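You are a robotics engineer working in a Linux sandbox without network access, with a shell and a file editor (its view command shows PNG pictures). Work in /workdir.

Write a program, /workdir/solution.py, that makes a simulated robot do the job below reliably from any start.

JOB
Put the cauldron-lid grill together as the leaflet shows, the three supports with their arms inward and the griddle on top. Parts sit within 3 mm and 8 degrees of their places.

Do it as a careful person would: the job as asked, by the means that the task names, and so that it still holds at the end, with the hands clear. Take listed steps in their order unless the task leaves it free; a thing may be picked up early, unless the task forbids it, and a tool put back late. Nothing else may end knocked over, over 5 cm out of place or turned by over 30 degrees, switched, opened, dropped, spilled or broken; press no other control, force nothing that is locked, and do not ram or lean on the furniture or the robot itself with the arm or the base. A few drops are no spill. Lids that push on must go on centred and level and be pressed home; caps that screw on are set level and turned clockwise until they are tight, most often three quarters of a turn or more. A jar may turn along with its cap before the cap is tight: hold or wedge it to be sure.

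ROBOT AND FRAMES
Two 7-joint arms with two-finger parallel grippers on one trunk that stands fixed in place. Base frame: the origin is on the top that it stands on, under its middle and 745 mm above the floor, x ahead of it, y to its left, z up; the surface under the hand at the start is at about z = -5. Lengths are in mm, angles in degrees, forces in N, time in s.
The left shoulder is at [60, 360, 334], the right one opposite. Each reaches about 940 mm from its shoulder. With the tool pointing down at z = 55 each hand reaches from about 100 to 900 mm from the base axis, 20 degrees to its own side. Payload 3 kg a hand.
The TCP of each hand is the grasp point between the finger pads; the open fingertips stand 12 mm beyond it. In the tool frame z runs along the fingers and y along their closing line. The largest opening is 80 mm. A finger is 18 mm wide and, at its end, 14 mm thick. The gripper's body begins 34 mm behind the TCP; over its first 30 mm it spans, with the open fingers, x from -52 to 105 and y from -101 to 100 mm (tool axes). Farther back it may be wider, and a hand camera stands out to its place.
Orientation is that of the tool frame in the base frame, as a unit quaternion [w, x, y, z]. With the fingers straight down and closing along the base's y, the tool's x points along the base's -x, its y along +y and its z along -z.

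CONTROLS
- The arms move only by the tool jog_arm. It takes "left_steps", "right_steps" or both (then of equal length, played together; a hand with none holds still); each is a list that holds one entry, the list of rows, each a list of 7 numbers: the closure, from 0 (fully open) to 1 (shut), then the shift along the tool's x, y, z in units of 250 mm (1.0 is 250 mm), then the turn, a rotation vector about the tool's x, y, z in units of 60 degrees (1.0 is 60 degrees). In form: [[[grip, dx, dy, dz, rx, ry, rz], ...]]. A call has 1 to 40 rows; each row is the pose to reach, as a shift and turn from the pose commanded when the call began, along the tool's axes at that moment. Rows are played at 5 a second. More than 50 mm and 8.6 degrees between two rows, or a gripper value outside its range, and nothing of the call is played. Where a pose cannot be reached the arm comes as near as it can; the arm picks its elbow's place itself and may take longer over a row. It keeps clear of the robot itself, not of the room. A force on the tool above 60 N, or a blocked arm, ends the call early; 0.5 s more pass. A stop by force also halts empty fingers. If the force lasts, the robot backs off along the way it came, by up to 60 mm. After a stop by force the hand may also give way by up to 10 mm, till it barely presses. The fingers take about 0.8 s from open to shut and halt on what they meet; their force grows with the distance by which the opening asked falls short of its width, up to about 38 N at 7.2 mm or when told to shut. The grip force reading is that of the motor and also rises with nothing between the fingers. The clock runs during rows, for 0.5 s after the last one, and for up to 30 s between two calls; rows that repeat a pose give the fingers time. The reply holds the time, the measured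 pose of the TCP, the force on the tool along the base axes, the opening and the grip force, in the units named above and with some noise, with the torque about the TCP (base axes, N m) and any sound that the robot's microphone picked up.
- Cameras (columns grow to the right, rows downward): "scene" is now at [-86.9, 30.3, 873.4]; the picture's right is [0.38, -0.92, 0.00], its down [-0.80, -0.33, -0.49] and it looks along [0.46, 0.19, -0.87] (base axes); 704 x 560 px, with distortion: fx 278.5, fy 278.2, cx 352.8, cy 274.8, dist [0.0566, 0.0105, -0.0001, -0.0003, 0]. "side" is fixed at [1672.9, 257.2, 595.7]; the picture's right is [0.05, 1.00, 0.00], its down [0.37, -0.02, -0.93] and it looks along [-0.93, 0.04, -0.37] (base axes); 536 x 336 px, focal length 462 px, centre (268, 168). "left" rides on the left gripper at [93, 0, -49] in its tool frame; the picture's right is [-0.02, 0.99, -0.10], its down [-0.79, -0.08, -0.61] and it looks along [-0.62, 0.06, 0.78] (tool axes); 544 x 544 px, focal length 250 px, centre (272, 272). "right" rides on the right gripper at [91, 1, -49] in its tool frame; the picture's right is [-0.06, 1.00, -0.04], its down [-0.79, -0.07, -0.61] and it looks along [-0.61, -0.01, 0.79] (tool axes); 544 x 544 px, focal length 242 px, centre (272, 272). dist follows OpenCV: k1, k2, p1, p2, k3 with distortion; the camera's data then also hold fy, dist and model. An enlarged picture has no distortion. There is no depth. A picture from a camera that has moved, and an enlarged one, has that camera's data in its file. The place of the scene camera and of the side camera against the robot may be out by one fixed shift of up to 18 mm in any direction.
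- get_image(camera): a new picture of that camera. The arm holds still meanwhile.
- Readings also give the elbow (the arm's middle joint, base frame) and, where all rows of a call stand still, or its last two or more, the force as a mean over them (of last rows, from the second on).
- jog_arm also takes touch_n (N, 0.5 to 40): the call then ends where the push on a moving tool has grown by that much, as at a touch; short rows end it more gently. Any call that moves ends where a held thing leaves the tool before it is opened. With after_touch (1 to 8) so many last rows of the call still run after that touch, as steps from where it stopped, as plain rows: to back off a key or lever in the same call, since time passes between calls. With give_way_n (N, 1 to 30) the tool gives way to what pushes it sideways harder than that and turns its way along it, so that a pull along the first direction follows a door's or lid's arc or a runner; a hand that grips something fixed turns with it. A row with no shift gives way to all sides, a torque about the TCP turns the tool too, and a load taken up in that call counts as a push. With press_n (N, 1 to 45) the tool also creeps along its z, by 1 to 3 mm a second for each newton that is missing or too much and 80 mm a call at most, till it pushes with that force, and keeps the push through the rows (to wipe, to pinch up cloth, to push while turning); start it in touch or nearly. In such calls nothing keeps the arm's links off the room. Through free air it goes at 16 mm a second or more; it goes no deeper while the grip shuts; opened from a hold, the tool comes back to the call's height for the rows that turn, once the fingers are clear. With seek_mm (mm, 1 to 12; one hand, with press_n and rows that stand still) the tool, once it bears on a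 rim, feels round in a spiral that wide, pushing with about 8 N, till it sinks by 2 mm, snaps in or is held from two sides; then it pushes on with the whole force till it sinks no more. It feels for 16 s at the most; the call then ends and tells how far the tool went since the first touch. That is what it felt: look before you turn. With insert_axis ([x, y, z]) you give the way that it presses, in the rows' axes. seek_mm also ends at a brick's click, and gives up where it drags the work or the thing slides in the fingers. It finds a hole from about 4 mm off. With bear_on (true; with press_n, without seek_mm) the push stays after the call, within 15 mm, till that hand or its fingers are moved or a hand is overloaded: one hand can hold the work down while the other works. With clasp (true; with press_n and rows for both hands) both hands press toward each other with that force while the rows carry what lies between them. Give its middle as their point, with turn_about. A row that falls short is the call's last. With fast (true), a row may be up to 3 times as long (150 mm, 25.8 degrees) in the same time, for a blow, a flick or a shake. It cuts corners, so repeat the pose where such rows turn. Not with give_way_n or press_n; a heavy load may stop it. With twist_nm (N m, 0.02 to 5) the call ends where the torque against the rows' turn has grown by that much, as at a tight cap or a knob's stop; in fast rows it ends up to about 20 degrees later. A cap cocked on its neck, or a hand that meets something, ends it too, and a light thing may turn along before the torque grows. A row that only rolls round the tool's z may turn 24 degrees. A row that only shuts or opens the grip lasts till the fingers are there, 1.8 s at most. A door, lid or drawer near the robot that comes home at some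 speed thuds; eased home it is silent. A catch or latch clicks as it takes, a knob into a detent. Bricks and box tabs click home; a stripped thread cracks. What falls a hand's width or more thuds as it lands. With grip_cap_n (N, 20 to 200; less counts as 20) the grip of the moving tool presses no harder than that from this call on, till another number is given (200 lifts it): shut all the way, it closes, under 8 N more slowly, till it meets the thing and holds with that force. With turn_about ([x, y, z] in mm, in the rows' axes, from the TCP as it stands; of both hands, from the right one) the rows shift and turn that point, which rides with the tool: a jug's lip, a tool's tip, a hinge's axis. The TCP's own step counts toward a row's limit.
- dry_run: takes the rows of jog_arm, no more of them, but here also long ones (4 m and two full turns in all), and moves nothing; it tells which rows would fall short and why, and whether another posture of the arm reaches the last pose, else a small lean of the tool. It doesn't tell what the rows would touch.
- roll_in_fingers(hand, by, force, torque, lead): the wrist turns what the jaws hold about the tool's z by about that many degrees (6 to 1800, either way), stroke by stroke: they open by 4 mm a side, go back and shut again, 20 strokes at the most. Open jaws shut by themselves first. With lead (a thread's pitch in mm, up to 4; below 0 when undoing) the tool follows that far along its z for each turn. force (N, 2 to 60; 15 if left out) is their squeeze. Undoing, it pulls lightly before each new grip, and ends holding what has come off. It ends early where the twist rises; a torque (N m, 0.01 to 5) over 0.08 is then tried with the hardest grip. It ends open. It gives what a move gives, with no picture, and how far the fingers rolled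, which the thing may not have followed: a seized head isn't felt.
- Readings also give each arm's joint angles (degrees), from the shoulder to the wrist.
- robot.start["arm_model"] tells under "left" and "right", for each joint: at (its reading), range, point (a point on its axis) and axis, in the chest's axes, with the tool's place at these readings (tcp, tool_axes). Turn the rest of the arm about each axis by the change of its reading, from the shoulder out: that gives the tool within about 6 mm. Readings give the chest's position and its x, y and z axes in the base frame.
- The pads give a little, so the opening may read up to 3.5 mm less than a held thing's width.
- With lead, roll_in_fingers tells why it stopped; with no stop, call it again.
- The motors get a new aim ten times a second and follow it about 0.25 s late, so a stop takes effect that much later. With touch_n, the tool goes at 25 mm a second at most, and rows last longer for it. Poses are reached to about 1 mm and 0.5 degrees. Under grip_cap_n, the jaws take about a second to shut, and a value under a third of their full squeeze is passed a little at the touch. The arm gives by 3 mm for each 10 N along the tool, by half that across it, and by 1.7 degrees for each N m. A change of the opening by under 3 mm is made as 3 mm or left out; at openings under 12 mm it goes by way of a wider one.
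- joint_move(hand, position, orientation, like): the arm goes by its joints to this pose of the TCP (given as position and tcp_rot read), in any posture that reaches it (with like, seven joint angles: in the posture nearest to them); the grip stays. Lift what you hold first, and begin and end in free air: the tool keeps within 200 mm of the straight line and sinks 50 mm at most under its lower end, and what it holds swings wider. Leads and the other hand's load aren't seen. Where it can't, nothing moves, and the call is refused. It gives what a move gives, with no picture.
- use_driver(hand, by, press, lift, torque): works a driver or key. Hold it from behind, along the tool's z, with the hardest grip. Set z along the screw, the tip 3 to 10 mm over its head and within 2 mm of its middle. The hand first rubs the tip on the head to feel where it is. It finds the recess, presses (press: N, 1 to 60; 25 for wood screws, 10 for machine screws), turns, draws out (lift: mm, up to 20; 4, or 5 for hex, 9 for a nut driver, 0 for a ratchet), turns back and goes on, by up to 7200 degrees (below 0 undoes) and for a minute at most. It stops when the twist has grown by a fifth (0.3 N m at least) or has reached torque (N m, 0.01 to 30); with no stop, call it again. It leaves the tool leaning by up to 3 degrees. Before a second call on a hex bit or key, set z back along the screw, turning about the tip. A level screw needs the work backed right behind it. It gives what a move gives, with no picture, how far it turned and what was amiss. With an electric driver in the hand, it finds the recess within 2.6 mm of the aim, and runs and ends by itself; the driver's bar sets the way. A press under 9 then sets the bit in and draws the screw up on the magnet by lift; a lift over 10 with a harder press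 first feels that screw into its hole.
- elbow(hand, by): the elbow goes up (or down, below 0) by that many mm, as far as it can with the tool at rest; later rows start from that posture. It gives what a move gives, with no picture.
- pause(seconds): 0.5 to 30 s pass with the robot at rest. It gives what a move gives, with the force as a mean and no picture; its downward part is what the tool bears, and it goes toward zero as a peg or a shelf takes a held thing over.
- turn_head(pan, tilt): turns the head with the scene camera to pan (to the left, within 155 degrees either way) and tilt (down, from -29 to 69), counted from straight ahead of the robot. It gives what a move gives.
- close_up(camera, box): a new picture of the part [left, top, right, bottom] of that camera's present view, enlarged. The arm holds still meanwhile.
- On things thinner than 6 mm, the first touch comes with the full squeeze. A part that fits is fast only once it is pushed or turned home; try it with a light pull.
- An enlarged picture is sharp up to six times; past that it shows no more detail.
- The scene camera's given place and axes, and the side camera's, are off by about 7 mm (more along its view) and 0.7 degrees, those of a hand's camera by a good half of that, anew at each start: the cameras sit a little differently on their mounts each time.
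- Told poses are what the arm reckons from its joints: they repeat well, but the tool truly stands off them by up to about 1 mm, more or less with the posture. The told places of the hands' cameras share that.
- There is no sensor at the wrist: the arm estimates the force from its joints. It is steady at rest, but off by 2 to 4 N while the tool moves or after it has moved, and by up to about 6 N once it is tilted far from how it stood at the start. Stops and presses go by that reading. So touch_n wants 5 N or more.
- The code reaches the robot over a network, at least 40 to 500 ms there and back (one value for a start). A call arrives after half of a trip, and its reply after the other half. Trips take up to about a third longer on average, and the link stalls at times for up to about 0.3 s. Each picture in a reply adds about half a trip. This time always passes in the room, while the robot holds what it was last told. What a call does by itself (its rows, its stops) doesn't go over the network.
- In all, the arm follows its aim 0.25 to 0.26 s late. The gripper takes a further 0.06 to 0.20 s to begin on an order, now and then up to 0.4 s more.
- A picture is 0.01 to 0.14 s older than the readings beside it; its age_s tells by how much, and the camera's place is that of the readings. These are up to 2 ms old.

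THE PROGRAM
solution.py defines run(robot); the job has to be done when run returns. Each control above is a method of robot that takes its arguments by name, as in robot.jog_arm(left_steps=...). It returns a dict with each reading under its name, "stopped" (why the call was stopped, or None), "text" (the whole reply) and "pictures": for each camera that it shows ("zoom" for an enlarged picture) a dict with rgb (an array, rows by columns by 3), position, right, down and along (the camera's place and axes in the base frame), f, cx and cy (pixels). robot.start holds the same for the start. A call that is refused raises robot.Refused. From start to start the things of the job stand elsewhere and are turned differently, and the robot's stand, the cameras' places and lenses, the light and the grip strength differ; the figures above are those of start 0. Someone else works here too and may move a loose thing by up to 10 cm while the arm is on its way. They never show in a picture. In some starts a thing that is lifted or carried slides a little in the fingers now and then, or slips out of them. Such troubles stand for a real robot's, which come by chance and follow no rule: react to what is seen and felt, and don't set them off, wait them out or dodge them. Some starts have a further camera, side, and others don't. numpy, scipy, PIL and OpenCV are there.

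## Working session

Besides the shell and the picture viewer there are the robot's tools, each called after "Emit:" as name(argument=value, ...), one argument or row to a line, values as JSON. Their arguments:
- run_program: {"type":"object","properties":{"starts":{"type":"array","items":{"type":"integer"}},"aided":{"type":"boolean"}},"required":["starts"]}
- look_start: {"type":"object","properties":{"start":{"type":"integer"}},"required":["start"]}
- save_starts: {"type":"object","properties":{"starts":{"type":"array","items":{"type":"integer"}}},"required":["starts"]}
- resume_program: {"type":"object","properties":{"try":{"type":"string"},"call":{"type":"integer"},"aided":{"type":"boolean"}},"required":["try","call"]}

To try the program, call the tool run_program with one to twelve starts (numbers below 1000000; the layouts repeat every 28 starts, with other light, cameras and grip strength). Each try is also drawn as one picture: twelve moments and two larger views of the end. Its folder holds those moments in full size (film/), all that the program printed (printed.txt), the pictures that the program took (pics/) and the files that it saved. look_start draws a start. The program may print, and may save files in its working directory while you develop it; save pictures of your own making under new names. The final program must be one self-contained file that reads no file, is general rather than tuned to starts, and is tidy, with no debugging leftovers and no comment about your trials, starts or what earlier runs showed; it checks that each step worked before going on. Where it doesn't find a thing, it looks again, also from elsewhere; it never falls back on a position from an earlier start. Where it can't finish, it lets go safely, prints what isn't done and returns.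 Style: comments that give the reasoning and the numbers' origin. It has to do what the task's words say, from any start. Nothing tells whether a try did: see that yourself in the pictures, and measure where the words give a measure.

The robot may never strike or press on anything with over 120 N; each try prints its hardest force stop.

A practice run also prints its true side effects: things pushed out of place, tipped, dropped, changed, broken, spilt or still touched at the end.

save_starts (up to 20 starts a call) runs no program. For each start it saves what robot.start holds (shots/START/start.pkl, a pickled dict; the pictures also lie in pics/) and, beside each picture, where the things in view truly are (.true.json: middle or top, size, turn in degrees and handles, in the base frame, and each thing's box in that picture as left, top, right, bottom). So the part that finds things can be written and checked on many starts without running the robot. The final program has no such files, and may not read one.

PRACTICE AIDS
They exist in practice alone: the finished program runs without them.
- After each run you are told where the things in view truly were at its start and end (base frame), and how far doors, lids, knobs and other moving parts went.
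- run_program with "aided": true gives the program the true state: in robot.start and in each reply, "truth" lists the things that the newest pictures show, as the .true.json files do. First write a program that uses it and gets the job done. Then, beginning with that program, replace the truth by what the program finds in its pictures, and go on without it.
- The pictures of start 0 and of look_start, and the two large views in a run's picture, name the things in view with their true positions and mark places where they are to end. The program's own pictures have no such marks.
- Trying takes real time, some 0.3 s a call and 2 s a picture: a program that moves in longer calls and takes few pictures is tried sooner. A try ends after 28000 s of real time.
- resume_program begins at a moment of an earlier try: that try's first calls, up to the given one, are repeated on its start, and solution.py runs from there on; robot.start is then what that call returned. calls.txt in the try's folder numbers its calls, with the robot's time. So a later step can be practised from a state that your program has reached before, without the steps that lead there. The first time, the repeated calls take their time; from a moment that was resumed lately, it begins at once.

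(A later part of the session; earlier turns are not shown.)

Emit:
run_program(
  starts=[0,1,2,3,4,5,6,7,8,9,10,11],
  aided=true,
)

```text
start 0: the program did not end by itself; ended at 126 s after 51 calls; force stops 0; side effects: none; picture: runs/017_start0/film.png
truly, at the start (base frame, mm): grill body middle [425.0, 184.0, 40.0], turned 26.0 degrees; drip pan middle [240.0, 50.0, 17.0], turned -163.0 degrees; burner head middle [590.0, 319.0, 31.0], turned -103.0 degrees; flame ring middle [688.0, 266.0, 12.0], turned 143.0 degrees; burner cap middle [777.0, 342.0, 11.0], turned 14.0 degrees; lid support middle [87.0, 114.0, 55.0], turned 128.0 degrees; lid support middle [132.0, 150.0, 55.0], turned 128.0 degrees; lid support middle [176.0, 185.0, 55.0], turned 128.0 degrees; cauldron lid griddle middle [593.0, 474.0, 32.0], turned 85.0 degrees; grill leaflet middle [395.0, 565.0, 121.0], turned 34.0 degrees; burner parts board middle [619.0, 360.0, 0.0], turned 34.0 degrees
truly, at the end (base frame, mm): grill body middle [425.0, 184.0, 40.0], turned 26.0 degrees; drip pan middle [240.0, 50.0, 17.0], turned -163.0 degrees; burner head middle [590.0, 319.0, 31.0], turned -103.0 degrees; flame ring middle [688.0, 266.0, 12.0], turned 143.0 degrees; burner cap middle [777.0, 342.0, 11.0], turned 14.0 degrees; lid support middle [87.0, 114.0, 55.0], turned 128.0 degrees; lid support middle [132.0, 150.0, 55.0], turned 128.0 degrees; lid support middle [176.0, 185.0, 55.0], turned 128.0 degrees; cauldron lid griddle middle [593.0, 474.0, 32.0], turned 85.0 degrees
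450. ] err [-0.4 -0.3  0.6] rot 0.1 gap 80.0 F [ 0.  0. -1.]   
[  53]     l n1 ->[363.6 228.4 350. ] err [-0.  -0.3 -0.2] rot 0.3 gap 80.0 F [1. 0. 1.]   
[  53]    travel left [ 24. -41.  -0. 153.  -0.  68.   0.]
[  68]   fit calibrate [1] found 0.82 [ 0.   -0.    0.    0.02 -0.01  0.  ]
[  71]     l n8 ->[432.  183.5 182.7] err [-0.4  0.5  0.4] rot 0.3 gap 80.0 F [ 0. -0.  1.]   
[  88]   fit calibrate [2] found 0.77 [ 0.   -0.   -0.   -0.01 -0.01 -0.  ]
[  93]     l n21 ->[411.2 146.1 262.7] err [-0.1 -0.1 -0. ] rot 0.1 gap 80.0 F [ 0. -1.  0.]   
[ 108]   fit calibrate [3] found 0.75 [-0.    0.    0.   -0.   -0.03  0.  ]
[ 111]     l n5 ->[419.2 177.8 171.7] err [ 0.8 -0.2  0.9] rot 0.4 gap 80.0 F [ 1. -1.  0.]   
[ 123]   fit calibrate [4] found 0.77 [ 0.   -0.   -0.   -0.01 -0.01 -0.  ]
[ 128]     l n21 ->[419.4 184.9 182.7] err [ 0.2 -0.3 -0.7] rot 0.3 gap 80.0 F [ 0.  0. -1.]   
[ 140]   fit calibrate [5] found 0.78 [ 0.   -0.01  0.01  0.   -0.02 -0.  ]
[ 140] calibrated left [ 0.9 -1.5 -6.6] [-0.05 -0.18  0.18] body [424.33 187.47  47.53] [-0.05 -0.08 26.05] 0.9989
[ 142]     l n7 ->[419.7 184.6 450. ] err [-0.3  0.1  1. ] rot 0.2 gap 80.0 F [-1. -0. -1.]   
[ 152]    travel right [ 47.   6.  10. 109.  -1.  66.   1.]
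[ 167]   fit calibrate [6] found 0.78 [-0.01 -0.01  0.03 -0.   -0.01 -0.01]
[ 170]     r n8 ->[428.3 194.8 187. ] err [-0.4  0.4  0.4] rot 0.5 gap 80.0 F [-2. -2.  1.]   
[ 185]   fit calibrate [7] found 0.80 [ 0.   -0.   -0.    0.01 -0.02  0.  ]
[ 190]     r n21 ->[389.1 218.3 266.9] err [ 0.1 -0.9 -0.7] rot 0.4 gap 80.0 F [-1. -0.  1.]   
[ 201]   fit calibrate [8] found 0.77 [ 0.01 -0.01  0.01  0.02  0.01  0.  ]
[ 204]     r n5 ->[413.7 194.6 176.1] err [-0.5  0.5  0.9] rot 0.3 gap 80.0 F [-1. -1.  0.]   
[ 217]   fit calibrate [9] found 0.76 [-0.01 -0.01  0.01  0.02 -0.01  0.  ]
[ 222]     r n21 ->[415.2 186.9 187.1] err [ 0.8 -0.4 -0.5] rot 0.4 gap 80.0 F [-3. -1.  2.]   
[ 233]   fit calibrate [10] found 0.76 [ 0.01 -0.01  0.    0.01  0.02 -0.  ]
[ 234] calibrated right [-2.22 -2.55 -3.12] [ 0.11 -0.02  0.32] body [423.5  187.87  46.51] [-0.02 -0.01 26.15] 0.9980
[ 234] STEP drip pan
[ 236]     r n7 ->[415.5 186.6 450. ] err [-0.1  0.7  0.3] rot 0.2 gap 80.0 F [-1. -2.  1.]   
[ 263]   fit survey [11] found 0.69 [ 0.26  0.11 -0.41  0.11  0.01  0.02]
[ 373]   find drip pan - 1.01 [239.2  49.6   6.1] tilt 1; 0.37 [569.6 483.1   3.4] tilt 9;
[ 400]   find griddle - 0.80 [592.9 475.    4.8] tilt 1; 0.27 [583.3 492.9   4. ] tilt 5;

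start 1: the program ran to its end; ended at 494 s after 345 calls; force stops 0; side effects: none; picture: runs/017_start1/film.png
truly, at the start (base frame, mm): grill body middle [437.0, 155.0, 36.0], turned 132.0 degrees; drip pan middle [217.0, -18.0, 14.0], turned 55.0 degrees; burner head middle [651.0, 257.0, 29.0], turned -95.0 degrees; flame ring middle [732.0, 369.0, 11.0], turned 112.0 degrees; burner cap middle [465.0, 369.0, 11.0], turned 65.0 degrees; lid support middle [109.0, 57.0, 51.0], turned 132.0 degrees; lid support middle [149.0, 93.0, 51.0], turned 132.0 degrees; lid support middle [188.0, 130.0, 51.0], turned 132.0 degrees; cauldron lid griddle middle [580.0, 428.0, 30.0], turned -23.0 degrees; grill leaflet middle [389.0, 578.0, 122.0], turned 38.0 degrees; burner parts board middle [605.0, 353.0, -1.0], turned 43.0 degrees
truly, at the end (base frame, mm): grill body middle [437.0, 155.0, 36.0], turned 132.0 degrees; drip pan middle [435.0, 154.0, 53.0], turned 95.0 degrees; burner head middle [435.0, 153.0, 82.0], turned -113.0 degrees; flame ring middle [435.0, 153.0, 94.0], turned 83.0 degrees; burner cap middle [435.0, 153.0, 107.0], turned 32.0 degrees; lid support middle [109.0, 57.0, 51.0], turned 132.0 degrees; lid support middle [149.0, 93.0, 51.0], turned 132.0 degrees; lid support middle [423.0, 207.0, 92.0], turned 102.0 degrees; cauldron lid griddle middle [580.0, 428.0, 30.0], turned -23.0 degrees

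start 2: the program ran to its end; ended at 626 s after 445 calls; force stops 0; side effects: none; picture: runs/017_start2/film.png
truly, at the start (base frame, mm): grill body middle [499.0, -9.0, 42.0], turned -161.0 degrees; drip pan middle [242.0, -8.0, 19.0], turned 173.0 degrees; burner head middle [683.0, 7.0, 33.0], turned 37.0 degrees; flame ring middle [859.0, 114.0, 14.0], turned 78.0 degrees; burner cap middle [758.0, 30.0, 14.0], turned 136.0 degrees; lid support middle [167.0, 160.0, 57.0], turned 92.0 degrees; lid support middle [224.0, 162.0, 57.0], turned 92.0 degrees; lid support middle [282.0, 164.0, 57.0], turned 92.0 degrees; cauldron lid griddle middle [744.0, 222.0, 34.0], turned 30.0 degrees; grill leaflet middle [656.0, 434.0, 124.0], turned 12.0 degrees
truly, at the end (base frame, mm): grill body middle [499.0, -9.0, 42.0], turned -161.0 degrees; drip pan middle [501.0, -12.0, 60.0], turned -165.0 degrees; burner head middle [500.0, -12.0, 92.0], turned 27.0 degrees; flame ring middle [500.0, -12.0, 104.0], turned 52.0 degrees; burner cap middle [500.0, -13.0, 118.0], turned 105.0 degrees; lid support middle [525.0, -83.0, 99.0], turned -71.0 degrees; lid support middle [427.0, 1.0, 99.0], turned 169.0 degrees; lid support middle [549.0, 44.0, 99.0], turned 49.0 degrees; cauldron lid griddle middle [744.0, 222.0, 34.0], turned 30.0 degrees

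start 3: the program ran to its end; ended at 899 s after 565 calls; force stops 0; side effects: none; picture: runs/017_start3/film.png
truly, at the start (base frame, mm): grill body middle [427.0, 157.0, 40.0], turned 30.0 degrees; drip pan middle [254.0, -55.0, 17.0], turned 14.0 degrees; burner head middle [593.0, 190.0, 31.0], turned 2.0 degrees; flame ring middle [501.0, 350.0, 12.0], turned 74.0 degrees; burner cap middle [695.0, 267.0, 12.0], turned -147.0 degrees; lid support middle [104.0, 108.0, 56.0], turned 122.0 degrees; lid support middle [153.0, 138.0, 56.0], turned 122.0 degrees; lid support middle [201.0, 168.0, 56.0], turned 122.0 degrees; cauldron lid griddle middle [684.0, 426.0, 32.0], turned -179.0 degrees; grill leaflet middle [450.0, 546.0, 124.0], turned 31.0 degrees; burner parts board middle [646.0, 325.0, 0.0], turned 29.0 degrees
truly, at the end (base frame, mm): grill body middle [427.0, 157.0, 40.0], turned 30.0 degrees; drip pan middle [426.0, 162.0, 59.0], turned 43.0 degrees; burner head middle [426.0, 162.0, 90.0], turned 17.0 degrees; flame ring middle [426.0, 162.0, 102.0], turned 64.0 degrees; burner cap middle [426.0, 162.0, 116.0], turned -179.0 degrees; lid support middle [395.0, 110.0, 100.0], turned -120.0 degrees; lid support middle [499.0, 161.0, 97.0], turned 0.0 degrees; lid support middle [389.0, 226.0, 97.0], turned 120.0 degrees; cauldron lid griddle middle [684.0, 426.0, 32.0], turned -179.0 degrees

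start 4: the program ran to its end; ended at 466 s after 319 calls; force stops 0; side effects: none; picture: runs/017_start4/film.png
truly, at the start (base frame, mm): grill body middle [473.0, -114.0, 39.0], turned -11.0 degrees; drip pan middle [181.0, -127.0, 15.0], turned -50.0 degrees; burner head middle [628.0, -279.0, 29.0], turned -54.0 degrees; flame ring middle [714.0, -258.0, 9.0], turned 30.0 degrees; burner cap middle [815.0, -301.0, 9.0], turned -9.0 degrees; lid support middle [179.0, 65.0, 55.0], turned 74.0 degrees; lid support middle [236.0, 49.0, 55.0], turned 74.0 degrees; lid support middle [293.0, 33.0, 55.0], turned 74.0 degrees; cauldron lid griddle middle [828.0, -131.0, 30.0], turned 50.0 degrees; grill leaflet middle [762.0, 133.0, 127.0], turned -14.0 degrees; burner parts board middle [721.0, -173.0, -3.0], turned -11.0 degrees
truly, at the end (base frame, mm): grill body middle [473.0, -114.0, 39.0], turned -11.0 degrees; drip pan middle [474.0, -110.0, 58.0], turned -18.0 degrees; burner head middle [474.0, -109.0, 91.0], turned -36.0 degrees; flame ring middle [473.0, -109.0, 103.0], turned 57.0 degrees; burner cap middle [474.0, -108.0, 117.0], turned 24.0 degrees; lid support middle [181.0, 64.0, 55.0], turned 74.0 degrees; lid support middle [532.0, -159.0, 98.0], turned -41.0 degrees; lid support middle [487.0, -34.0, 98.0], turned 79.0 degrees; cauldron lid griddle middle [828.0, -133.0, 30.0], turned 50.0 degrees

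start 5: the program ran to its end; ended at 291 s after 123 calls; force stops 0; side effects: none; picture: runs/017_start5/film.png
truly, at the start (base frame, mm): grill body middle [426.0, 173.0, 32.0], turned 32.0 degrees; drip pan middle [324.0, -61.0, 11.0], turned -104.0 degrees; burner head middle [615.0, 260.0, 24.0], turned 38.0 degrees; flame ring middle [712.0, 285.0, 7.0], turned -63.0 degrees; burner cap middle [757.0, 341.0, 7.0], turned 99.0 degrees; lid support middle [153.0, 63.0, 46.0], turned 121.0 degrees; lid support middle [196.0, 89.0, 46.0], turned 121.0 degrees; lid support middle [240.0, 115.0, 45.0], turned 121.0 degrees; cauldron lid griddle middle [689.0, 476.0, 25.0], turned 4.0 degrees; grill leaflet middle [468.0, 591.0, 117.0], turned 37.0 degrees; burner parts board middle [635.0, 374.0, -4.0], turned 32.0 degrees
truly, at the end (base frame, mm): grill body middle [427.0, 173.0, 32.0], turned 32.0 degrees; drip pan middle [425.0, 177.0, 48.0], turned -70.0 degrees; burner head middle [425.0, 176.0, 76.0], turned 25.0 degrees; flame ring middle [712.0, 285.0, 7.0], turned -63.0 degrees; burner cap middle [757.0, 341.0, 7.0], turned 99.0 degrees; lid support middle [153.0, 63.0, 46.0], turned 121.0 degrees; lid support middle [196.0, 89.0, 45.0], turned 121.0 degrees; lid support middle [240.0, 115.0, 45.0], turned 121.0 degrees; cauldron lid griddle middle [689.0, 476.0, 25.0], turned 4.0 degrees

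start 6: the program did not end by itself; ended at 132 s after 52 calls; force stops 0; side effects: none; picture: runs/017_start6/film.png
truly, at the start (base frame, mm): grill body middle [564.0, 87.0, 39.0], turned 10.0 degrees; drip pan middle [260.0, -35.0, 16.0], turned -149.0 degrees; burner head middle [751.0, 55.0, 31.0], turned -87.0 degrees; flame ring middle [890.0, 86.0, 12.0], turned 8.0 degrees; burner cap middle [707.0, 134.0, 12.0], turned 46.0 degrees; lid support middle [234.0, 118.0, 54.0], turned 100.0 degrees; lid support middle [289.0, 127.0, 54.0], turned 100.0 degrees; lid support middle [343.0, 137.0, 54.0], turned 100.0 degrees; cauldron lid griddle middle [859.0, 219.0, 32.0], turned -44.0 degrees; grill leaflet middle [747.0, 440.0, 125.0], turned 7.0 degrees; burner parts board middle [803.0, 166.0, 0.0], turned 8.0 degrees; grill parts board middle [303.0, 39.0, 8.0], turned 10.0 degrees
truly, at the end (base frame, mm): grill body middle [564.0, 87.0, 39.0], turned 10.0 degrees; drip pan middle [260.0, -35.0, 16.0], turned -149.0 degrees; burner head middle [751.0, 55.0, 31.0], turned -87.0 degrees; flame ring middle [890.0, 86.0, 12.0], turned 8.0 degrees; burner cap middle [707.0, 134.0, 12.0], turned 46.0 degrees; lid support middle [234.0, 118.0, 54.0], turned 100.0 degrees; lid support middle [289.0, 127.0, 54.0], turned 100.0 degrees; lid support middle [343.0, 137.0, 54.0], turned 100.0 degrees; cauldron lid griddle middle [859.0, 219.0, 32.0], turned -44.0 degrees
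513.9 -61.6 450. ] err [-0.3 -0.5  0.3] rot 0.0 gap 79.9 F [1. 1. 0.]   
[   6]     l n5 ->[516.  283.5 450. ] err [-0.8  0.3  0.9] rot 0.1 gap 79.9 F [ 0.  0. -2.]   
[  80]     l n1 ->[499.7 124.7 346.3] err [-0.2 -0.2 -0. ] rot 0.5 gap 79.9 F [1. 0. 0.]   
[  80]    travel left [ 26.  -9.   2. 127.   0.  62.  -1.]
[  96]   fit calibrate [1] found 0.70 [ 0.02 -0.02 -0.05 -0.   -0.02  0.  ]
[  99]     l n8 ->[565.2  95.2 189.4] err [-0.2  0.4 -0.1] rot 0.2 gap 79.9 F [ 1. -1.  1.]   
[ 110]   fit calibrate [2] found 0.71 [-0.    0.   -0.   -0.02 -0.02 -0.  ]
[ 114]     l n21 ->[542.6  57.2 268.4] err [ 0.  -0.2 -0. ] rot 0.5 gap 79.9 F [ 1.  0. -0.]   
[ 126]   fit calibrate [3] found 0.72 [-0.    0.02 -0.02 -0.1   0.02  0.  ]
[ 129]     l n5 ->[563.1  82.2 180.3] err [0.9 1.5 0.8] rot 0.6 gap 79.9 F [ 1.  0. -1.]   
[ 144]   fit calibrate [4] found 0.74 [-0.01 -0.03 -0.04 -0.05  0.02 -0.01]
[ 149]     l n21 ->[563.1  92.1 188.6] err [-0.6 -0.  -0.5] rot 0.4 gap 79.9 F [ 2. -1. -1.]   
[ 163]   fit calibrate [5] found 0.74 [ 0.    0.   -0.01  0.01  0.04  0.  ]
[ 164] calibrated left [-3.86 -0.32  5.77] [ 0.12  0.04 -0.21] body [562.24  90.99  44.86] [-0.11  0.08 10.56] 0.9785
[ 167]     l n7 ->[561.7  92.3 450. ] err [-0.5  0.8  0.7] rot 0.4 gap 79.9 F [ 1. -0. -1.]   
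[ 177]     r n1 ->[511.3  41.7 345.9] err [ 0.5 -0.5 -0. ] rot 0.1 gap 79.9 F [ 2. -1. -0.]   
[ 177]    travel right [ 40.   9.   2. 105.  -0.  66.   0.]
[ 189]   fit calibrate [6] found 0.78 [-0.01 -0.01  0.03 -0.02 -0.01 -0.  ]
[ 192]     r n8 ->[568.3  90.8 178.6] err [0.3 1.3 0.3] rot 0.1 gap 79.9 F [-0. -1.  0.]   
[ 201]   fit calibrate [7] found 0.79 [-0.    0.    0.   -0.01 -0.01 -0.  ]
[ 205]     r n21 ->[535.1 124.7 258.2] err [ 0.2 -1.  -0.2] rot 0.3 gap 79.9 F [ 2. -1.  0.]   
[ 218]   fit calibrate [8] found 0.77 [-0.   -0.    0.01 -0.01  0.01  0.  ]
[ 220]     r n5 ->[559.6  98.4 169.9] err [ 0.   0.5 -0.3] rot 0.4 gap 79.9 F [ 0. -1. -0.]   
[ 236]   fit calibrate [9] found 0.76 [-0. -0. -0.  0.  0. -0.]
[ 241]     r n21 ->[557.4  89.  179.1] err [0.6 0.3 0. ] rot 0.4 gap 79.9 F [ 1. -0.  0.]   
[ 258]   fit calibrate [10] found 0.76 [ 0.   -0.    0.    0.    0.03 -0.  ]
[ 258] calibrated right [-0.03  1.46 -2.21] [-0.14  0.07  0.21] body [562.52  90.34  44.07] [-0.04  0.14 10.25] 0.9776
[ 258] STEP drip pan
[ 261]     r n7 ->[557.7  89.2 450. ] err [-0.5 -1.6 -0.7] rot 0.4 gap 79.9 F [ 2.  1. -1.]   
[ 288]   fit survey [11] found 0.71 [ 0.46  0.07 -0.58  0.02 -0.    0.01]

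start 7: the program ran to its end; ended at 582 s after 385 calls; force stops 0; side effects: none; picture: runs/017_start7/film.png
truly, at the start (base frame, mm): grill body middle [394.0, -248.0, 35.0], turned -36.0 degrees; drip pan middle [177.0, -186.0, 13.0], turned -54.0 degrees; burner head middle [475.0, -385.0, 27.0], turned -8.0 degrees; flame ring middle [649.0, -500.0, 9.0], turned -162.0 degrees; burner cap middle [565.0, -460.0, 9.0], turned 74.0 degrees; lid support middle [182.0, -9.0, 49.0], turned 61.0 degrees; lid support middle [229.0, -35.0, 49.0], turned 61.0 degrees; lid support middle [276.0, -61.0, 49.0], turned 61.0 degrees; cauldron lid griddle middle [714.0, -312.0, 28.0], turned -54.0 degrees; grill leaflet middle [744.0, -97.0, 118.0], turned -32.0 degrees; burner parts board middle [635.0, -365.0, -3.0], turned -32.0 degrees
truly, at the end (base frame, mm): grill body middle [394.0, -248.0, 35.0], turned -36.0 degrees; drip pan middle [397.0, -245.0, 52.0], turned -30.0 degrees; burner head middle [397.0, -245.0, 81.0], turned 28.0 degrees; flame ring middle [397.0, -245.0, 92.0], turned -146.0 degrees; burner cap middle [398.0, -245.0, 105.0], turned 154.0 degrees; lid support middle [182.0, -9.0, 49.0], turned 61.0 degrees; lid support middle [229.0, -35.0, 49.0], turned 61.0 degrees; lid support middle [439.0, -187.0, 89.0], turned 54.0 degrees; cauldron lid griddle middle [715.0, -311.0, 28.0], turned -53.0 degrees

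start 8: the program ran to its end; ended at 558 s after 390 calls; force stops 0; side effects: none; picture: runs/017_start8/film.png
truly, at the start (base frame, mm): grill body middle [411.0, 109.0, 37.0], turned 119.0 degrees; drip pan middle [166.0, 3.0, 16.0], turned -144.0 degrees; burner head middle [559.0, 244.0, 30.0], turned 119.0 degrees; flame ring middle [466.0, 365.0, 12.0], turned -117.0 degrees; burner cap middle [656.0, 272.0, 12.0], turned -16.0 degrees; lid support middle [67.0, 135.0, 52.0], turned 121.0 degrees; lid support middle [113.0, 163.0, 52.0], turned 121.0 degrees; lid support middle [158.0, 190.0, 52.0], turned 121.0 degrees; cauldron lid griddle middle [618.0, 469.0, 31.0], turned -29.0 degrees; grill leaflet middle [373.0, 596.0, 124.0], turned 32.0 degrees; burner parts board middle [584.0, 353.0, 1.0], turned 32.0 degrees
truly, at the end (base frame, mm): grill body middle [411.0, 109.0, 37.0], turned 119.0 degrees; drip pan middle [407.0, 107.0, 54.0], turned -157.0 degrees; burner head middle [407.0, 107.0, 83.0], turned 116.0 degrees; flame ring middle [407.0, 108.0, 94.0], turned -148.0 degrees; burner cap middle [406.0, 107.0, 107.0], turned -47.0 degrees; lid support middle [68.0, 135.0, 52.0], turned 121.0 degrees; lid support middle [113.0, 163.0, 52.0], turned 121.0 degrees; lid support middle [408.0, 161.0, 92.0], turned 89.0 degrees; cauldron lid griddle middle [618.0, 469.0, 31.0], turned -29.0 degrees

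start 9: the program ran to its end; ended at 493 s after 293 calls; force stops 0; side effects: none; picture: runs/017_start9/film.png
truly, at the start (base frame, mm): grill body middle [426.0, -124.0, 33.0], turned -14.0 degrees; drip pan middle [148.0, -42.0, 11.0], turned 83.0 degrees; burner head middle [553.0, -235.0, 25.0], turned -14.0 degrees; flame ring middle [744.0, -301.0, 8.0], turned -173.0 degrees; burner cap middle [675.0, -276.0, 8.0], turned 2.0 degrees; lid support middle [199.0, 69.0, 47.0], turned 73.0 degrees; lid support middle [248.0, 54.0, 47.0], turned 73.0 degrees; lid support middle [298.0, 39.0, 47.0], turned 73.0 degrees; cauldron lid griddle middle [723.0, -76.0, 26.0], turned 48.0 degrees; grill leaflet middle [741.0, 124.0, 116.0], turned -14.0 degrees; burner parts board middle [698.0, -153.0, -3.0], turned -17.0 degrees; grill parts board middle [224.0, -26.0, 4.0], turned -17.0 degrees
truly, at the end (base frame, mm): grill body middle [426.0, -124.0, 33.0], turned -14.0 degrees; drip pan middle [427.0, -120.0, 49.0], turned 113.0 degrees; burner head middle [427.0, -120.0, 77.0], turned 0.0 degrees; flame ring middle [427.0, -119.0, 88.0], turned -142.0 degrees; burner cap middle [427.0, -119.0, 101.0], turned 21.0 degrees; lid support middle [199.0, 69.0, 47.0], turned 73.0 degrees; lid support middle [248.0, 54.0, 47.0], turned 73.0 degrees; lid support middle [443.0, -55.0, 84.0], turned 76.0 degrees; cauldron lid griddle middle [723.0, -76.0, 26.0], turned 48.0 degrees

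start 10: the program ran to its end; ended at 545 s after 377 calls; force stops 0; side effects: none; picture: runs/017_start10/film.png
truly, at the start (base frame, mm): grill body middle [368.0, -289.0, 38.0], turned -42.0 degrees; drip pan middle [155.0, -35.0, 16.0], turned 71.0 degrees; burner head middle [588.0, -149.0, 27.0], turned -138.0 degrees; flame ring middle [559.0, -316.0, 13.0], turned 164.0 degrees; burner cap middle [670.0, -501.0, 13.0], turned -151.0 degrees; lid support middle [236.0, 68.0, 52.0], turned 56.0 degrees; lid support middle [280.0, 39.0, 52.0], turned 56.0 degrees; lid support middle [323.0, 10.0, 52.0], turned 56.0 degrees; cauldron lid griddle middle [714.0, -292.0, 31.0], turned -108.0 degrees; burner parts board middle [629.0, -336.0, 2.0], turned -31.0 degrees; grill leaflet middle [767.0, -92.0, 127.0], turned -35.0 degrees; grill parts board middle [233.0, -31.0, 9.0], turned -34.0 degrees
truly, at the end (base frame, mm): grill body middle [368.0, -289.0, 38.0], turned -42.0 degrees; drip pan middle [370.0, -286.0, 54.0], turned 88.0 degrees; burner head middle [370.0, -286.0, 83.0], turned -158.0 degrees; flame ring middle [370.0, -286.0, 94.0], turned -146.0 degrees; burner cap middle [371.0, -287.0, 106.0], turned -65.0 degrees; lid support middle [236.0, 68.0, 52.0], turned 56.0 degrees; lid support middle [302.0, -272.0, 90.0], turned 168.0 degrees; lid support middle [417.0, -234.0, 90.0], turned 48.0 degrees; cauldron lid griddle middle [714.0, -292.0, 31.0], turned -108.0 degrees

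start 11: the program ran to its end; ended at 699 s after 519 calls; force stops 1, the hardest at 75 N; side effects: none; picture: runs/017_start11/film.png
truly, at the start (base frame, mm): grill body middle [485.0, -139.0, 33.0], turned -5.0 degrees; drip pan middle [190.0, -106.0, 10.0], turned 173.0 degrees; burner head middle [660.0, -204.0, 25.0], turned 155.0 degrees; flame ring middle [678.0, -99.0, 8.0], turned 85.0 degrees; burner cap middle [722.0, 16.0, 8.0], turned 171.0 degrees; lid support middle [272.0, 106.0, 47.0], turned 65.0 degrees; lid support middle [319.0, 84.0, 47.0], turned 65.0 degrees; lid support middle [366.0, 61.0, 47.0], turned 65.0 degrees; cauldron lid griddle middle [843.0, -100.0, 26.0], turned 20.0 degrees; grill leaflet middle [802.0, 161.0, 125.0], turned -9.0 degrees; grill parts board middle [283.0, 8.0, 4.0], turned -25.0 degrees
truly, at the end (base frame, mm): grill body middle [485.0, -139.0, 33.0], turned -5.0 degrees; drip pan middle [486.0, -136.0, 49.0], turned -144.0 degrees; burner head middle [486.0, -136.0, 78.0], turned 163.0 degrees; flame ring middle [486.0, -137.0, 88.0], turned 60.0 degrees; burner cap middle [486.0, -136.0, 101.0], turned -150.0 degrees; lid support middle [530.0, -166.0, 87.0], turned -35.0 degrees; lid support middle [491.0, -68.0, 84.0], turned 85.0 degrees; lid support middle [462.0, -55.0, 54.0], turned 102.0 degrees; cauldron lid griddle middle [843.0, -100.0, 26.0], turned 20.0 degrees
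```

```bash
cd /workdir; for s in 0 1 2 3 4 5 6 7 8 9 10 11; do echo "== $s"; grep -E "SETBACK|END|Trace|Error" runs/017_start$s/printed.txt | cut -c1-140; done; tail -3 runs/017_start0/printed.txt | cut -c1-200; tail -3 runs/017_start0/calls.txt; free -m; nproc
```

```text
== 0
== 1
[1045] SETBACK the lid support doesn't go into its seat
[1053] SETBACK neither hand can take the lid support as it lies
[1056] SETBACK neither hand can take the lid support as it lies
[1059] SETBACK neither hand can take the lid support as it lies
[1064] END
== 2
[ 839] SETBACK the lid support doesn't sit right
[ 942] SETBACK the lid support doesn't sit right
[1011] SETBACK the lid support doesn't sit right
[1180] SETBACK the lid support doesn't sit right
[1185] END
== 3
[1072] SETBACK the lid support doesn't sit right
[1475] SETBACK the lid support doesn't go into its seat
[1487] SETBACK the lid support is no longer where it was
[1537] SETBACK neither hand can take the lid support as it lies
[1543] END
== 4
[ 770] SETBACK the right hand did not arrive (stopped in row 9 (right hand): the force on the tool changed by as much as was asked; the comm
[ 784] SETBACK the right hand did not arrive (stopped in row 10 (right hand): the force on the tool changed by as much as was asked; the com
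[ 879] SETBACK the lid support doesn't sit right
[ 974] SETBACK the lid support doesn't sit right
[ 978] END
== 5
[ 695] SETBACK neither hand can take the flame ring as it lies
[ 701] SETBACK neither hand can take the flame ring as it lies
[ 707] SETBACK neither hand can take the flame ring as it lies
[ 713] SETBACK neither hand can take the flame ring as it lies
[ 720] END
== 6
== 7
[ 603] SETBACK the drip pan is no longer where it was
[ 852] SETBACK the right hand did not arrive (stopped in row 10 (right hand): the force on the tool changed by as much as was asked; the com
[ 963] SETBACK the lid support doesn't sit right
[1129] SETBACK the lid support doesn't sit right
[1134] END
== 8
[ 892] SETBACK the lid support doesn't sit right
[1124] SETBACK the lid support doesn't go into its seat
[1138] SETBACK the right hand did not arrive (stopped in row 10 (right hand): the force on the tool changed by as much as was asked; the com
[1142] SETBACK neither hand can take the lid support as it lies
[1149] END
== 9
[ 785] SETBACK the right hand did not arrive (stopped in row 4 (right hand): the held thing left the tool; the commanded pose is now the mea
[ 948] SETBACK the lid support doesn't sit right
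[ 954] SETBACK neither hand can take the lid support as it lies
[ 958] SETBACK neither hand can take the lid support as it lies
[ 964] END
== 10
[ 769] SETBACK the right hand did not arrive (stopped in row 5 (right hand): the held thing left the tool; the commanded pose is now the mea
[ 939] SETBACK the lid support doesn't sit right
[ 999] SETBACK the lid support doesn't sit right
[1049] SETBACK the lid support doesn't sit right
[1055] END
== 11
[ 974] SETBACK the lid support doesn't go into its seat
[ 994] SETBACK the left hand did not arrive (stopped in row 29 (left hand): the force on the tool passed its limit at 75 N (the readings are
[1016] SETBACK the lid support is no longer where it was
[1301] SETBACK the lid support doesn't go into its seat
[1307] END
[ 263]   fit survey [11] found 0.69 [ 0.26  0.11 -0.41  0.11  0.01  0.02]
[ 373]   find drip pan - 1.01 [239.2  49.6   6.1] tilt 1; 0.37 [569.6 483.1   3.4] tilt 9;
[ 400]   find griddle - 0.80 [592.9 475.    4.8] tilt 1; 0.27 [583.3 492.9   4. ] tilt 5;
49 125.9 s close_up
50 126.1 s close_up
51 126.2 s close_up
               total        used        free      shared  buff/cache   available
Mem:            3983         350        3412          13         446        3632
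Swap:              0           0           0
2
```

```bash
cd /workdir && ls runs/017_start0 | grep -v '^v0'; f(){ grep -B$3 -A$4 -m$5 "$2" runs/017_start$1/printed.txt | cut -c1-170; echo ------; }; f 9 "SETBACK.*left the tool" 6 12 1;  f 10 "SETBACK.*left the tool" 5 9 1; f 7 "SETBACK.*no longer" 5 12 1; f 5 "SETBACK" 6 1 1
```

```text
calls.txt
film
film.png
pics
printed.txt
solution.py
[ 779]   find burner cap 37 1.42 [ 675.  -274.9    2.1] tilt 1;
[ 779]     r n1 ->[ 675.1 -275.    60.1] err [ 0.2 -0.2 -0.5] rot 0.4 gap 71.4 F [-2. -1.  0.]   
[ 781]     r n9 ->[ 675.1 -275.    15.1] err [ 0.2 -0.6  0.3] rot 0.1 gap 71.4 F [-2. -0.  1.] {'touch_n': 7}  
[ 782]     r n1 ->[ 675.3 -275.6   15.4] err [0.1 0.1 0.2] rot 0.5 gap 52.4 F [-1.  0.  1.]   
[ 784]     r n5 ->[ 675.4 -275.5   40.6] err [-0.4  0.3 -0.4] rot 0.0 gap 52.4 F [-2. -1. -1.]   
[ 785]     r n5 ->[ 675.  -275.2  138. ] err [ -0.4  -0.4 -21.6] rot 0.2 gap 0.0 F [-2. -0.  0.]  stopped in row 4 (right hand): the held thing left the tool; the command
[ 785] SETBACK the right hand did not arrive (stopped in row 4 (right hand): the held thing left the tool; the commanded pose is now the measured one)
the right hand did not arrive (stopped in row 4 (right hand): the held thing left the tool; the commanded pose is now the measured one)
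[ 786]     r n1 ->[ 674.6 -275.6  116.4] err [0.2 0.  0. ] rot 0.0 gap 80.2 F [-1. -0.  0.]   
[ 786] STEP burner cap
[ 788]  plan burner cap right cost 5.2 width 53.9 pitch -0 yaw -13 seat [ 0.    0.   55.98] [ 0.  0. 45.]
[ 789]     r n6 ->[ 674.8 -275.6  350. ] err [-0.8 -0.1 -0.1] rot 0.1 gap 80.2 F [-0. -1.  0.]   
[ 791]     r n5 ->[ 675.1 -275.   165.1] err [ 1.1 -0.   0.6] rot 0.5 gap 80.2 F [-1. -1.  0.]   
[ 791]    travel right [  8.  24.   0. 111.  -0.  45.  21.]
[ 792]   find burner cap 38 1.31 [ 676.9 -277.1   -0.5] tilt 17;
[ 793]  plan burner cap right cost 14.3 width 53.9 pitch 10 yaw -2 seat [ 0.    0.   55.98] [ 0. -0. 30.]
[ 794]     r n2 ->[ 673.5 -276.5  163.1] err [-0.2 -0.1  0.1] rot 0.3 gap 71.8 F [ 0. -0. -1.]   
[ 794]     r n4 ->[ 673.5 -276.5   73.1] err [ 1.3 -0.2  0.2] rot 0.2 gap 71.8 F [-0. -0. -1.]   
[ 795]   find burner cap 39 1.42 [ 675.2 -277.3    2.1] tilt 0;
------
[ 762]     r n4 ->[ 671.  -500.8   66.8] err [ 0.3 -0.4  0.6] rot 0.4 gap 71.6 F [ 1. -0. -1.]   
[ 763]     r n10 ->[ 671.  -500.8   21.8] err [ 0.4 -0.3 -0.3] rot 0.3 gap 71.6 F [ 0. -1.  1.] {'touch_n': 7}  
[ 765]     r n1 ->[ 671.4 -501.1   21.5] err [-0.4 -0.2  0.3] rot 0.4 gap 52.5 F [ 1. -2. -1.]   
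[ 767]     r n5 ->[ 671.  -501.3   46.8] err [-0.2  0.6 -0.9] rot 0.1 gap 52.5 F [ 1. -1. -2.]   
[ 769]     r n5 ->[ 670.8 -500.7  145.2] err [-0.1 -0.1  0.4] rot 0.2 gap 18.2 F [ 1.  0. -0.]  stopped in row 5 (right hand): the held thing left the tool; the commanded
[ 769] SETBACK the right hand did not arrive (stopped in row 5 (right hand): the held thing left the tool; the commanded pose is now the measured one)
the right hand did not arrive (stopped in row 5 (right hand): the held thing left the tool; the commanded pose is now the measured one)
[ 769]     r n1 ->[ 670.7 -500.8  145.6] err [ 0.   0.  -0.2] rot 0.0 gap 79.9 F [ 1.  0. -0.]   
[ 769] STEP burner cap
[ 771]  plan burner cap right cost 33.2 width 54.1 pitch 20 yaw -2 seat [ 0.   -0.   56.19] [-0.  0. 60.]
[ 772]     r n6 ->[ 670.7 -500.8  350. ] err [-0.2  0.3  0.9] rot 0.1 gap 79.9 F [ 1. -1. -1.]   
[ 773]     r n5 ->[ 671.  -500.8  171.8] err [ 1.2  0.5 -0.8] rot 0.3 gap 79.9 F [1. 1. 0.]   
[ 773]    travel right [-10.  36.  -2.  88.  -3.  76.  -9.]
[ 774]   find burner cap 38 0.98 [ 680.5 -526.     1.9] tilt 13;
[ 775]  plan burner cap right cost 27.5 width 54.1 pitch 20 yaw -29 seat [-0.   -0.   56.19] [-0.  0. 90.]
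------
[ 591]   find drip pan 13 1.13 [ 176.7 -185.8    3.6] tilt 0; 0.12 [ 191.2 -203.9   -0.1] tilt 7;
[ 595]  plan drip pan left cost 9.5 width 34.6 pitch -0 yaw -75 seat [-0. -0.  0.] [-0. -0. 60.]
[ 596]     l n2 ->[ 176.6 -185.7  170.4] err [ 0.2 -0.  -0.4] rot 0.4 gap 53.0 F [-0. -1.  1.]   
[ 597]     l n4 ->[ 176.6 -185.7   80.4] err [-0.1  0.4  0. ] rot 0.3 gap 53.0 F [-1. -0. -0.]   
[ 603]   find drip pan 14 0.17 [ 185.6 -176.     0.7] tilt 11;
[ 603] SETBACK the drip pan is no longer where it was
the drip pan is no longer where it was
[ 604]     l n1 ->[ 176.8 -185.2   80.7] err [-0.3 -0.3  0.1] rot 0.1 gap 80.0 F [-2. -1. -0.]   
[ 604] STEP drip pan
[ 606]     l n10 ->[ 176.5 -185.5  450. ] err [-0.7  0.2 -0.6] rot 0.0 gap 80.0 F [-0. -1. -1.]   
[ 626]   fit survey [15] found 0.74 [ 0.05 -0.03 -0.08  0.03  0.02  0.  ]
[ 646]   find drip pan - 0.77 [ 196.4 -140.1    0.6] tilt 6; 0.39 [ 699.5 -320.     1. ] tilt 12;
[ 652]   find griddle - 0.83 [ 714.6 -310.4    1. ] tilt 2; 0.31 [ 730.2 -296.5   -2.5] tilt 4;
[ 656]   find flame ring - 1.06 [ 658.4 -505.3   -8.4] tilt 2; 0.48 [760.9 200.2   2. ] tilt 1;
[ 659]   find burner cap - 1.35 [ 572.8 -464.4   -8. ] tilt 0; 0.55 [131.1 288.   -2.6] tilt 14;
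[ 670]   find lid support - 1.14 [282.3 -46.    3.3] tilt 3; 1.13 [235.5 -20.1   3.3] tilt 3; 1.13 [188.8   5.6   3.1] tilt 3; 0.62 [789.6  67.4   2.8] tilt 3;
[ 683]   find burner head - 0.91 [ 475.1 -384.6    1.3] tilt 1; 0.77 [ 551.8 -449.6    1.9] tilt 2;
[ 683] survey 16 [('burner cap', 1.35), ('lid support', 1.14), ('lid support', 1.13), ('lid support', 1.13), ('flame ring', 1.06), ('burner head', 0.91), ('griddle', 0.83
------
[ 687]     l n7 ->[425.6 175.6  75.9] err [ 0.1 -0.3  0.2] rot 0.4 gap 49.2 F [ 1.  0. -2.] {'touch_n': 7}  
[ 687]     l n1 ->[425.7 175.3  76.1] err [0.1 0.1 0.1] rot 0.0 gap 68.3 F [ 1.  0. -0.]   
[ 688]     l n4 ->[425.8 175.4 121.2] err [-0.4  0.1  0.2] rot 0.1 gap 68.3 F [0. 2. 1.]   
[ 689]     l n4 ->[425.4 175.5 196.4] err [-0.6  0.4  0.3] rot 0.0 gap 80.0 F [ 1. -1.  1.]   
[ 690]   fit verify [27] found 0.83 [ 0.5  -0.18 -0.73  0.26  0.83 -0.  ]
[ 690] STEP flame ring
[ 695] SETBACK neither hand can take the flame ring as it lies
neither hand can take the flame ring as it lies
------
```

```bash
cd /workdir && for s in 1 3 8 11; do echo == $s; awk '/STEP lid support/{c++} c>=1' runs/017_start$s/printed.txt | grep -E "plan|held|SETB" | cut -c1-130 | awk '/held/{h++; if(h>4)next} !/held/{h=0} 1' | head -$([ $s = 1 ] && echo 8 || echo 24); done
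```

```text
== 1
[ 785]  plan lid support right cost 32.0 width 11.6 pitch -0 yaw 133 seat [ 74.6  -43.07   0.  ] [  0.   0. -30.]
[ 791]  plan lid support right cost 26.2 width 11.6 pitch -0 yaw 133 seat [ 74.6  -43.07   0.  ] [  0.   0. -30.]
[ 804]   held lid support 46 first 0.78 best 0.78 [-0.78 -0.18  0.08] [-0.07 -0.32 -0.29]
[ 812]   held lid support 47 first 0.81 best 0.81 [ 0.05  0.05 -0.05] [ 0.04  0.01 -0.24]
[ 817]   held lid support 49 first 0.78 best 0.78 [ 0.08 -0.01 -0.01] [ 0.01  0.1  -0.06]
[ 835]   held lid support 51 first 0.80 best 0.80 [-0.1   0.01  0.04] [ 0.02  0.86 -0.05]
[1045] SETBACK the lid support doesn't go into its seat
[1047]  plan lid support right cost 1.6 width 11.6 pitch -0 yaw 102 seat [ 74.6  -43.07   0.  ] [  0.   0. -30.]
== 3
[ 822]  plan lid support right cost 23.1 width 12.4 pitch -0 yaw 121 seat [ 0.   91.69  0.  ] [ 0.  0. 90.]
[ 829]  plan lid support right cost 20.6 width 12.4 pitch -0 yaw 122 seat [ 0.   91.69  0.  ] [ 0.  0. 90.]
[ 842]   held lid support 48 first 0.83 best 0.83 [0.15 0.1  0.04] [ 0.02 -0.68 -0.1 ]
[ 849]   held lid support 49 first 0.82 best 0.82 [-0.07  0.03 -0.  ] [-0.04  0.05 -0.03]
[ 855]   held lid support 51 first 0.83 best 0.83 [-0.14  0.    0.09] [-0.01  0.05 -0.01]
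[ 879]  plan lid support right cost 16.8 width 12.4 pitch 10 yaw 121 seat [ 79.4  -45.84   0.  ] [  0.  -0. -30.]
[ 885]  plan lid support right cost 17.9 width 12.4 pitch 10 yaw 122 seat [ 79.4  -45.84   0.  ] [  0.  -0. -30.]
[ 897]   held lid support 56 first 0.86 best 0.86 [-0.73  0.08  0.64] [ 0.08 -1.16 -0.06]
[ 909]   held lid support 57 first 0.78 best 0.78 [-0.06  0.02 -0.03] [-0.09  0.01 -0.05]
[ 915]   held lid support 59 first 0.73 best 0.73 [-0.01 -0.    0.02] [-0.    0.16 -0.  ]
[ 939]   held lid support 61 first 0.77 best 0.77 [0.12 0.01 0.01] [-0.03  0.11 -0.01]
[1072] SETBACK the lid support doesn't sit right
[1074]  plan lid support right cost 2.0 width 12.4 pitch -0 yaw -0 seat [ 79.4  -45.84   0.  ] [  0.   0. -30.]
[1080]  plan lid support right cost 1.8 width 12.4 pitch -0 yaw -1 seat [ 79.4  -45.84   0.  ] [  0.   0. -30.]
[1095]   held lid support 76 first 0.72 best 0.72 [-2.87  0.13  0.78] [-0.01 -3.91 -0.1 ]
[1100]   held lid support 77 first 0.77 best 0.77 [-0.57 -0.01  0.46] [ 0.01  0.22 -0.04]
[1108]   held lid support 79 first 0.74 best 0.74 [ 0.17 -0.01 -0.02] [-0.01 -0.13  0.  ]
[1130]   held lid support 81 first 0.74 best 0.74 [-0.02  0.01 -0.  ] [-0.    0.28  0.  ]
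[1173]  plan lid support right cost 13.0 width 12.4 pitch -0 yaw 121 seat [-79.4  -45.84   0.  ] [   0.   -0. -150.]
[1179]  plan lid support right cost 10.4 width 12.4 pitch -0 yaw 122 seat [-79.4  -45.84   0.  ] [   0.   -0. -150.]
[1192]   held lid support 88 first 0.82 best 0.82 [0.31 0.12 0.7 ] [-0.01 -0.11 -0.13]
[1204]   held lid support 89 first 0.78 best 0.78 [ 0.06  0.03 -0.04] [-0.    0.06  0.07]
[1209]   held lid support 91 first 0.78 best 0.78 [-0.01 -0.01 -0.  ] [-0.02  0.03 -0.03]
[1228]   held lid support 93 first 0.80 best 0.80 [-0.2   0.   -0.05] [ 0.    0.27 -0.03]
== 8
[ 822]  plan lid support right cost 29.3 width 11.4 pitch -10 yaw 121 seat [ 73.04 -42.17   0.  ] [  0.   0. -30.]
[ 828]  plan lid support right cost 23.5 width 11.4 pitch -10 yaw 121 seat [ 73.04 -42.17   0.  ] [  0.   0. -30.]
[ 841]   held lid support 46 first 0.77 best 0.77 [ 1.13 -0.08  0.35] [ 0.04 -1.02  0.12]
[ 848]   held lid support 47 first 0.74 best 0.74 [ 0.07 -0.03  0.04] [ 0.01  0.09 -0.04]
[ 853]   held lid support 49 first 0.76 best 0.76 [ 0.04  0.02 -0.05] [ 0.03 -0.01  0.  ]
[ 872]   held lid support 51 first 0.76 best 0.76 [0.01 0.   0.  ] [0.01 0.13 0.07]
[ 892] SETBACK the lid support doesn't sit right
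[ 893]  plan lid support right cost 2.7 width 11.4 pitch -0 yaw 89 seat [ 73.04 -42.17   0.  ] [  0.   0. -30.]
[ 898]  plan lid support right cost 2.6 width 11.4 pitch -0 yaw 89 seat [ 73.04 -42.17   0.  ] [  0.   0. -30.]
[ 912]   held lid support 56 first 0.78 best 0.78 [-0.16 -0.16  0.31] [ 0.01 -0.83  0.1 ]
[ 917]   held lid support 57 first 0.78 best 0.78 [ 0.05  0.   -0.05] [-0.   -0.03  0.12]
[ 923]   held lid support 59 first 0.80 best 0.80 [ 0.2   0.01 -0.18] [ 0.   -0.06  0.04]
[ 933]   held lid support 61 first 0.80 best 0.80 [ 0.12  0.01 -0.1 ] [-0.01 -0.    0.05]
[1124] SETBACK the lid support doesn't go into its seat
[1126]  plan lid support right cost 1.6 width 11.4 pitch -0 yaw 89 seat [ 73.04 -42.17   0.  ] [  0.   0. -30.]
[1132]  plan lid support right cost 85.1 width 11.4 pitch 42 yaw 89 seat [ 0.   84.34 -0.  ] [ 0.  0. 90.]
[1138] SETBACK the right hand did not arrive (stopped in row 10 (right hand): the force on the tool changed by as much as was aske
[1142] SETBACK neither hand can take the lid support as it lies
== 11
[ 791]  plan lid support left cost 24.4 width 11.3 pitch 10 yaw -115 seat [ 0.   83.39 -0.  ] [ 0.  0. 90.]
[ 796]  plan lid support left cost 26.5 width 11.3 pitch 10 yaw -116 seat [ 0.   83.39 -0.  ] [ 0.  0. 90.]
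[ 809]   held lid support 46 first 0.89 best 0.89 [ 0.3   0.13 -0.22] [-0.15 -0.19  0.3 ]
[ 815]   held lid support 47 first 0.82 best 0.82 [ 0.21  0.   -0.14] [-0.01 -0.13  0.12]
[ 820]   held lid support 49 first 0.83 best 0.83 [ 0.28 -0.01 -0.01] [0.02 0.09 0.  ]
[ 838]   held lid support 51 first 0.83 best 0.83 [ 0.09 -0.    0.24] [ 0.07  1.14 -0.07]
[ 974] SETBACK the lid support doesn't go into its seat
[ 977]  plan lid support left cost 2.1 width 11.3 pitch -0 yaw -95 seat [ 0.   83.39  0.  ] [ 0. -0. 90.]
[ 982]  plan lid support left cost 1.8 width 11.3 pitch -0 yaw -95 seat [ 0.   83.39  0.  ] [ 0. -0. 90.]
[ 994] SETBACK the left hand did not arrive (stopped in row 29 (left hand): the force on the tool passed its limit at 75 N (the re
[1006]  plan lid support right cost 117.5 width 41.2 pitch 10 yaw 2 seat [-72.22 -41.7   -0.  ] [   0.   -0. -150.]
[1012]  plan lid support right cost 73.6 width 41.2 pitch -0 yaw 85 seat [ 0.   83.39  0.  ] [ 0.  0. 90.]
[1016] SETBACK the lid support is no longer where it was
[1018]  plan lid support right cost 17.4 width 11.3 pitch -0 yaw 65 seat [ 0.   83.39  0.  ] [ 0.  0. 90.]
[1024]  plan lid support right cost 16.6 width 11.3 pitch 10 yaw 65 seat [ 0.   83.39 -0.  ] [-0. -0. 90.]
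[1036]   held lid support 83 first 0.85 best 0.85 [-0.06 -0.22  0.22] [-0.09 -1.06  0.03]
[1043]   held lid support 84 first 0.84 best 0.84 [-0.06  0.01 -0.01] [-0.01 -0.06  0.03]
[1047]   held lid support 86 first 0.81 best 0.81 [-0.04  0.01  0.05] [-0.03  0.04 -0.02]
[1066]  plan lid support right cost 5.9 width 11.3 pitch -0 yaw 65 seat [ 72.22 -41.7    0.  ] [  0.   0. -30.]
[1071]  plan lid support right cost 4.1 width 11.3 pitch -0 yaw 64 seat [ 72.22 -41.7    0.  ] [  0.   0. -30.]
[1083]   held lid support 91 first 0.82 best 0.82 [-0.35 -0.18  0.87] [-0.   -0.03  0.04]
[1094]   held lid support 92 first 0.76 best 0.76 [-0.16 -0.05  0.03] [-0.09  0.13 -0.03]
[1098]   held lid support 94 first 0.79 best 0.79 [ 0.54 -0.01 -0.19] [-0.   -0.54 -0.01]
[1116]   held lid support 96 first 0.78 best 0.78 [-0.22  0.01  0.09] [ 0.01  0.51 -0.01]
```

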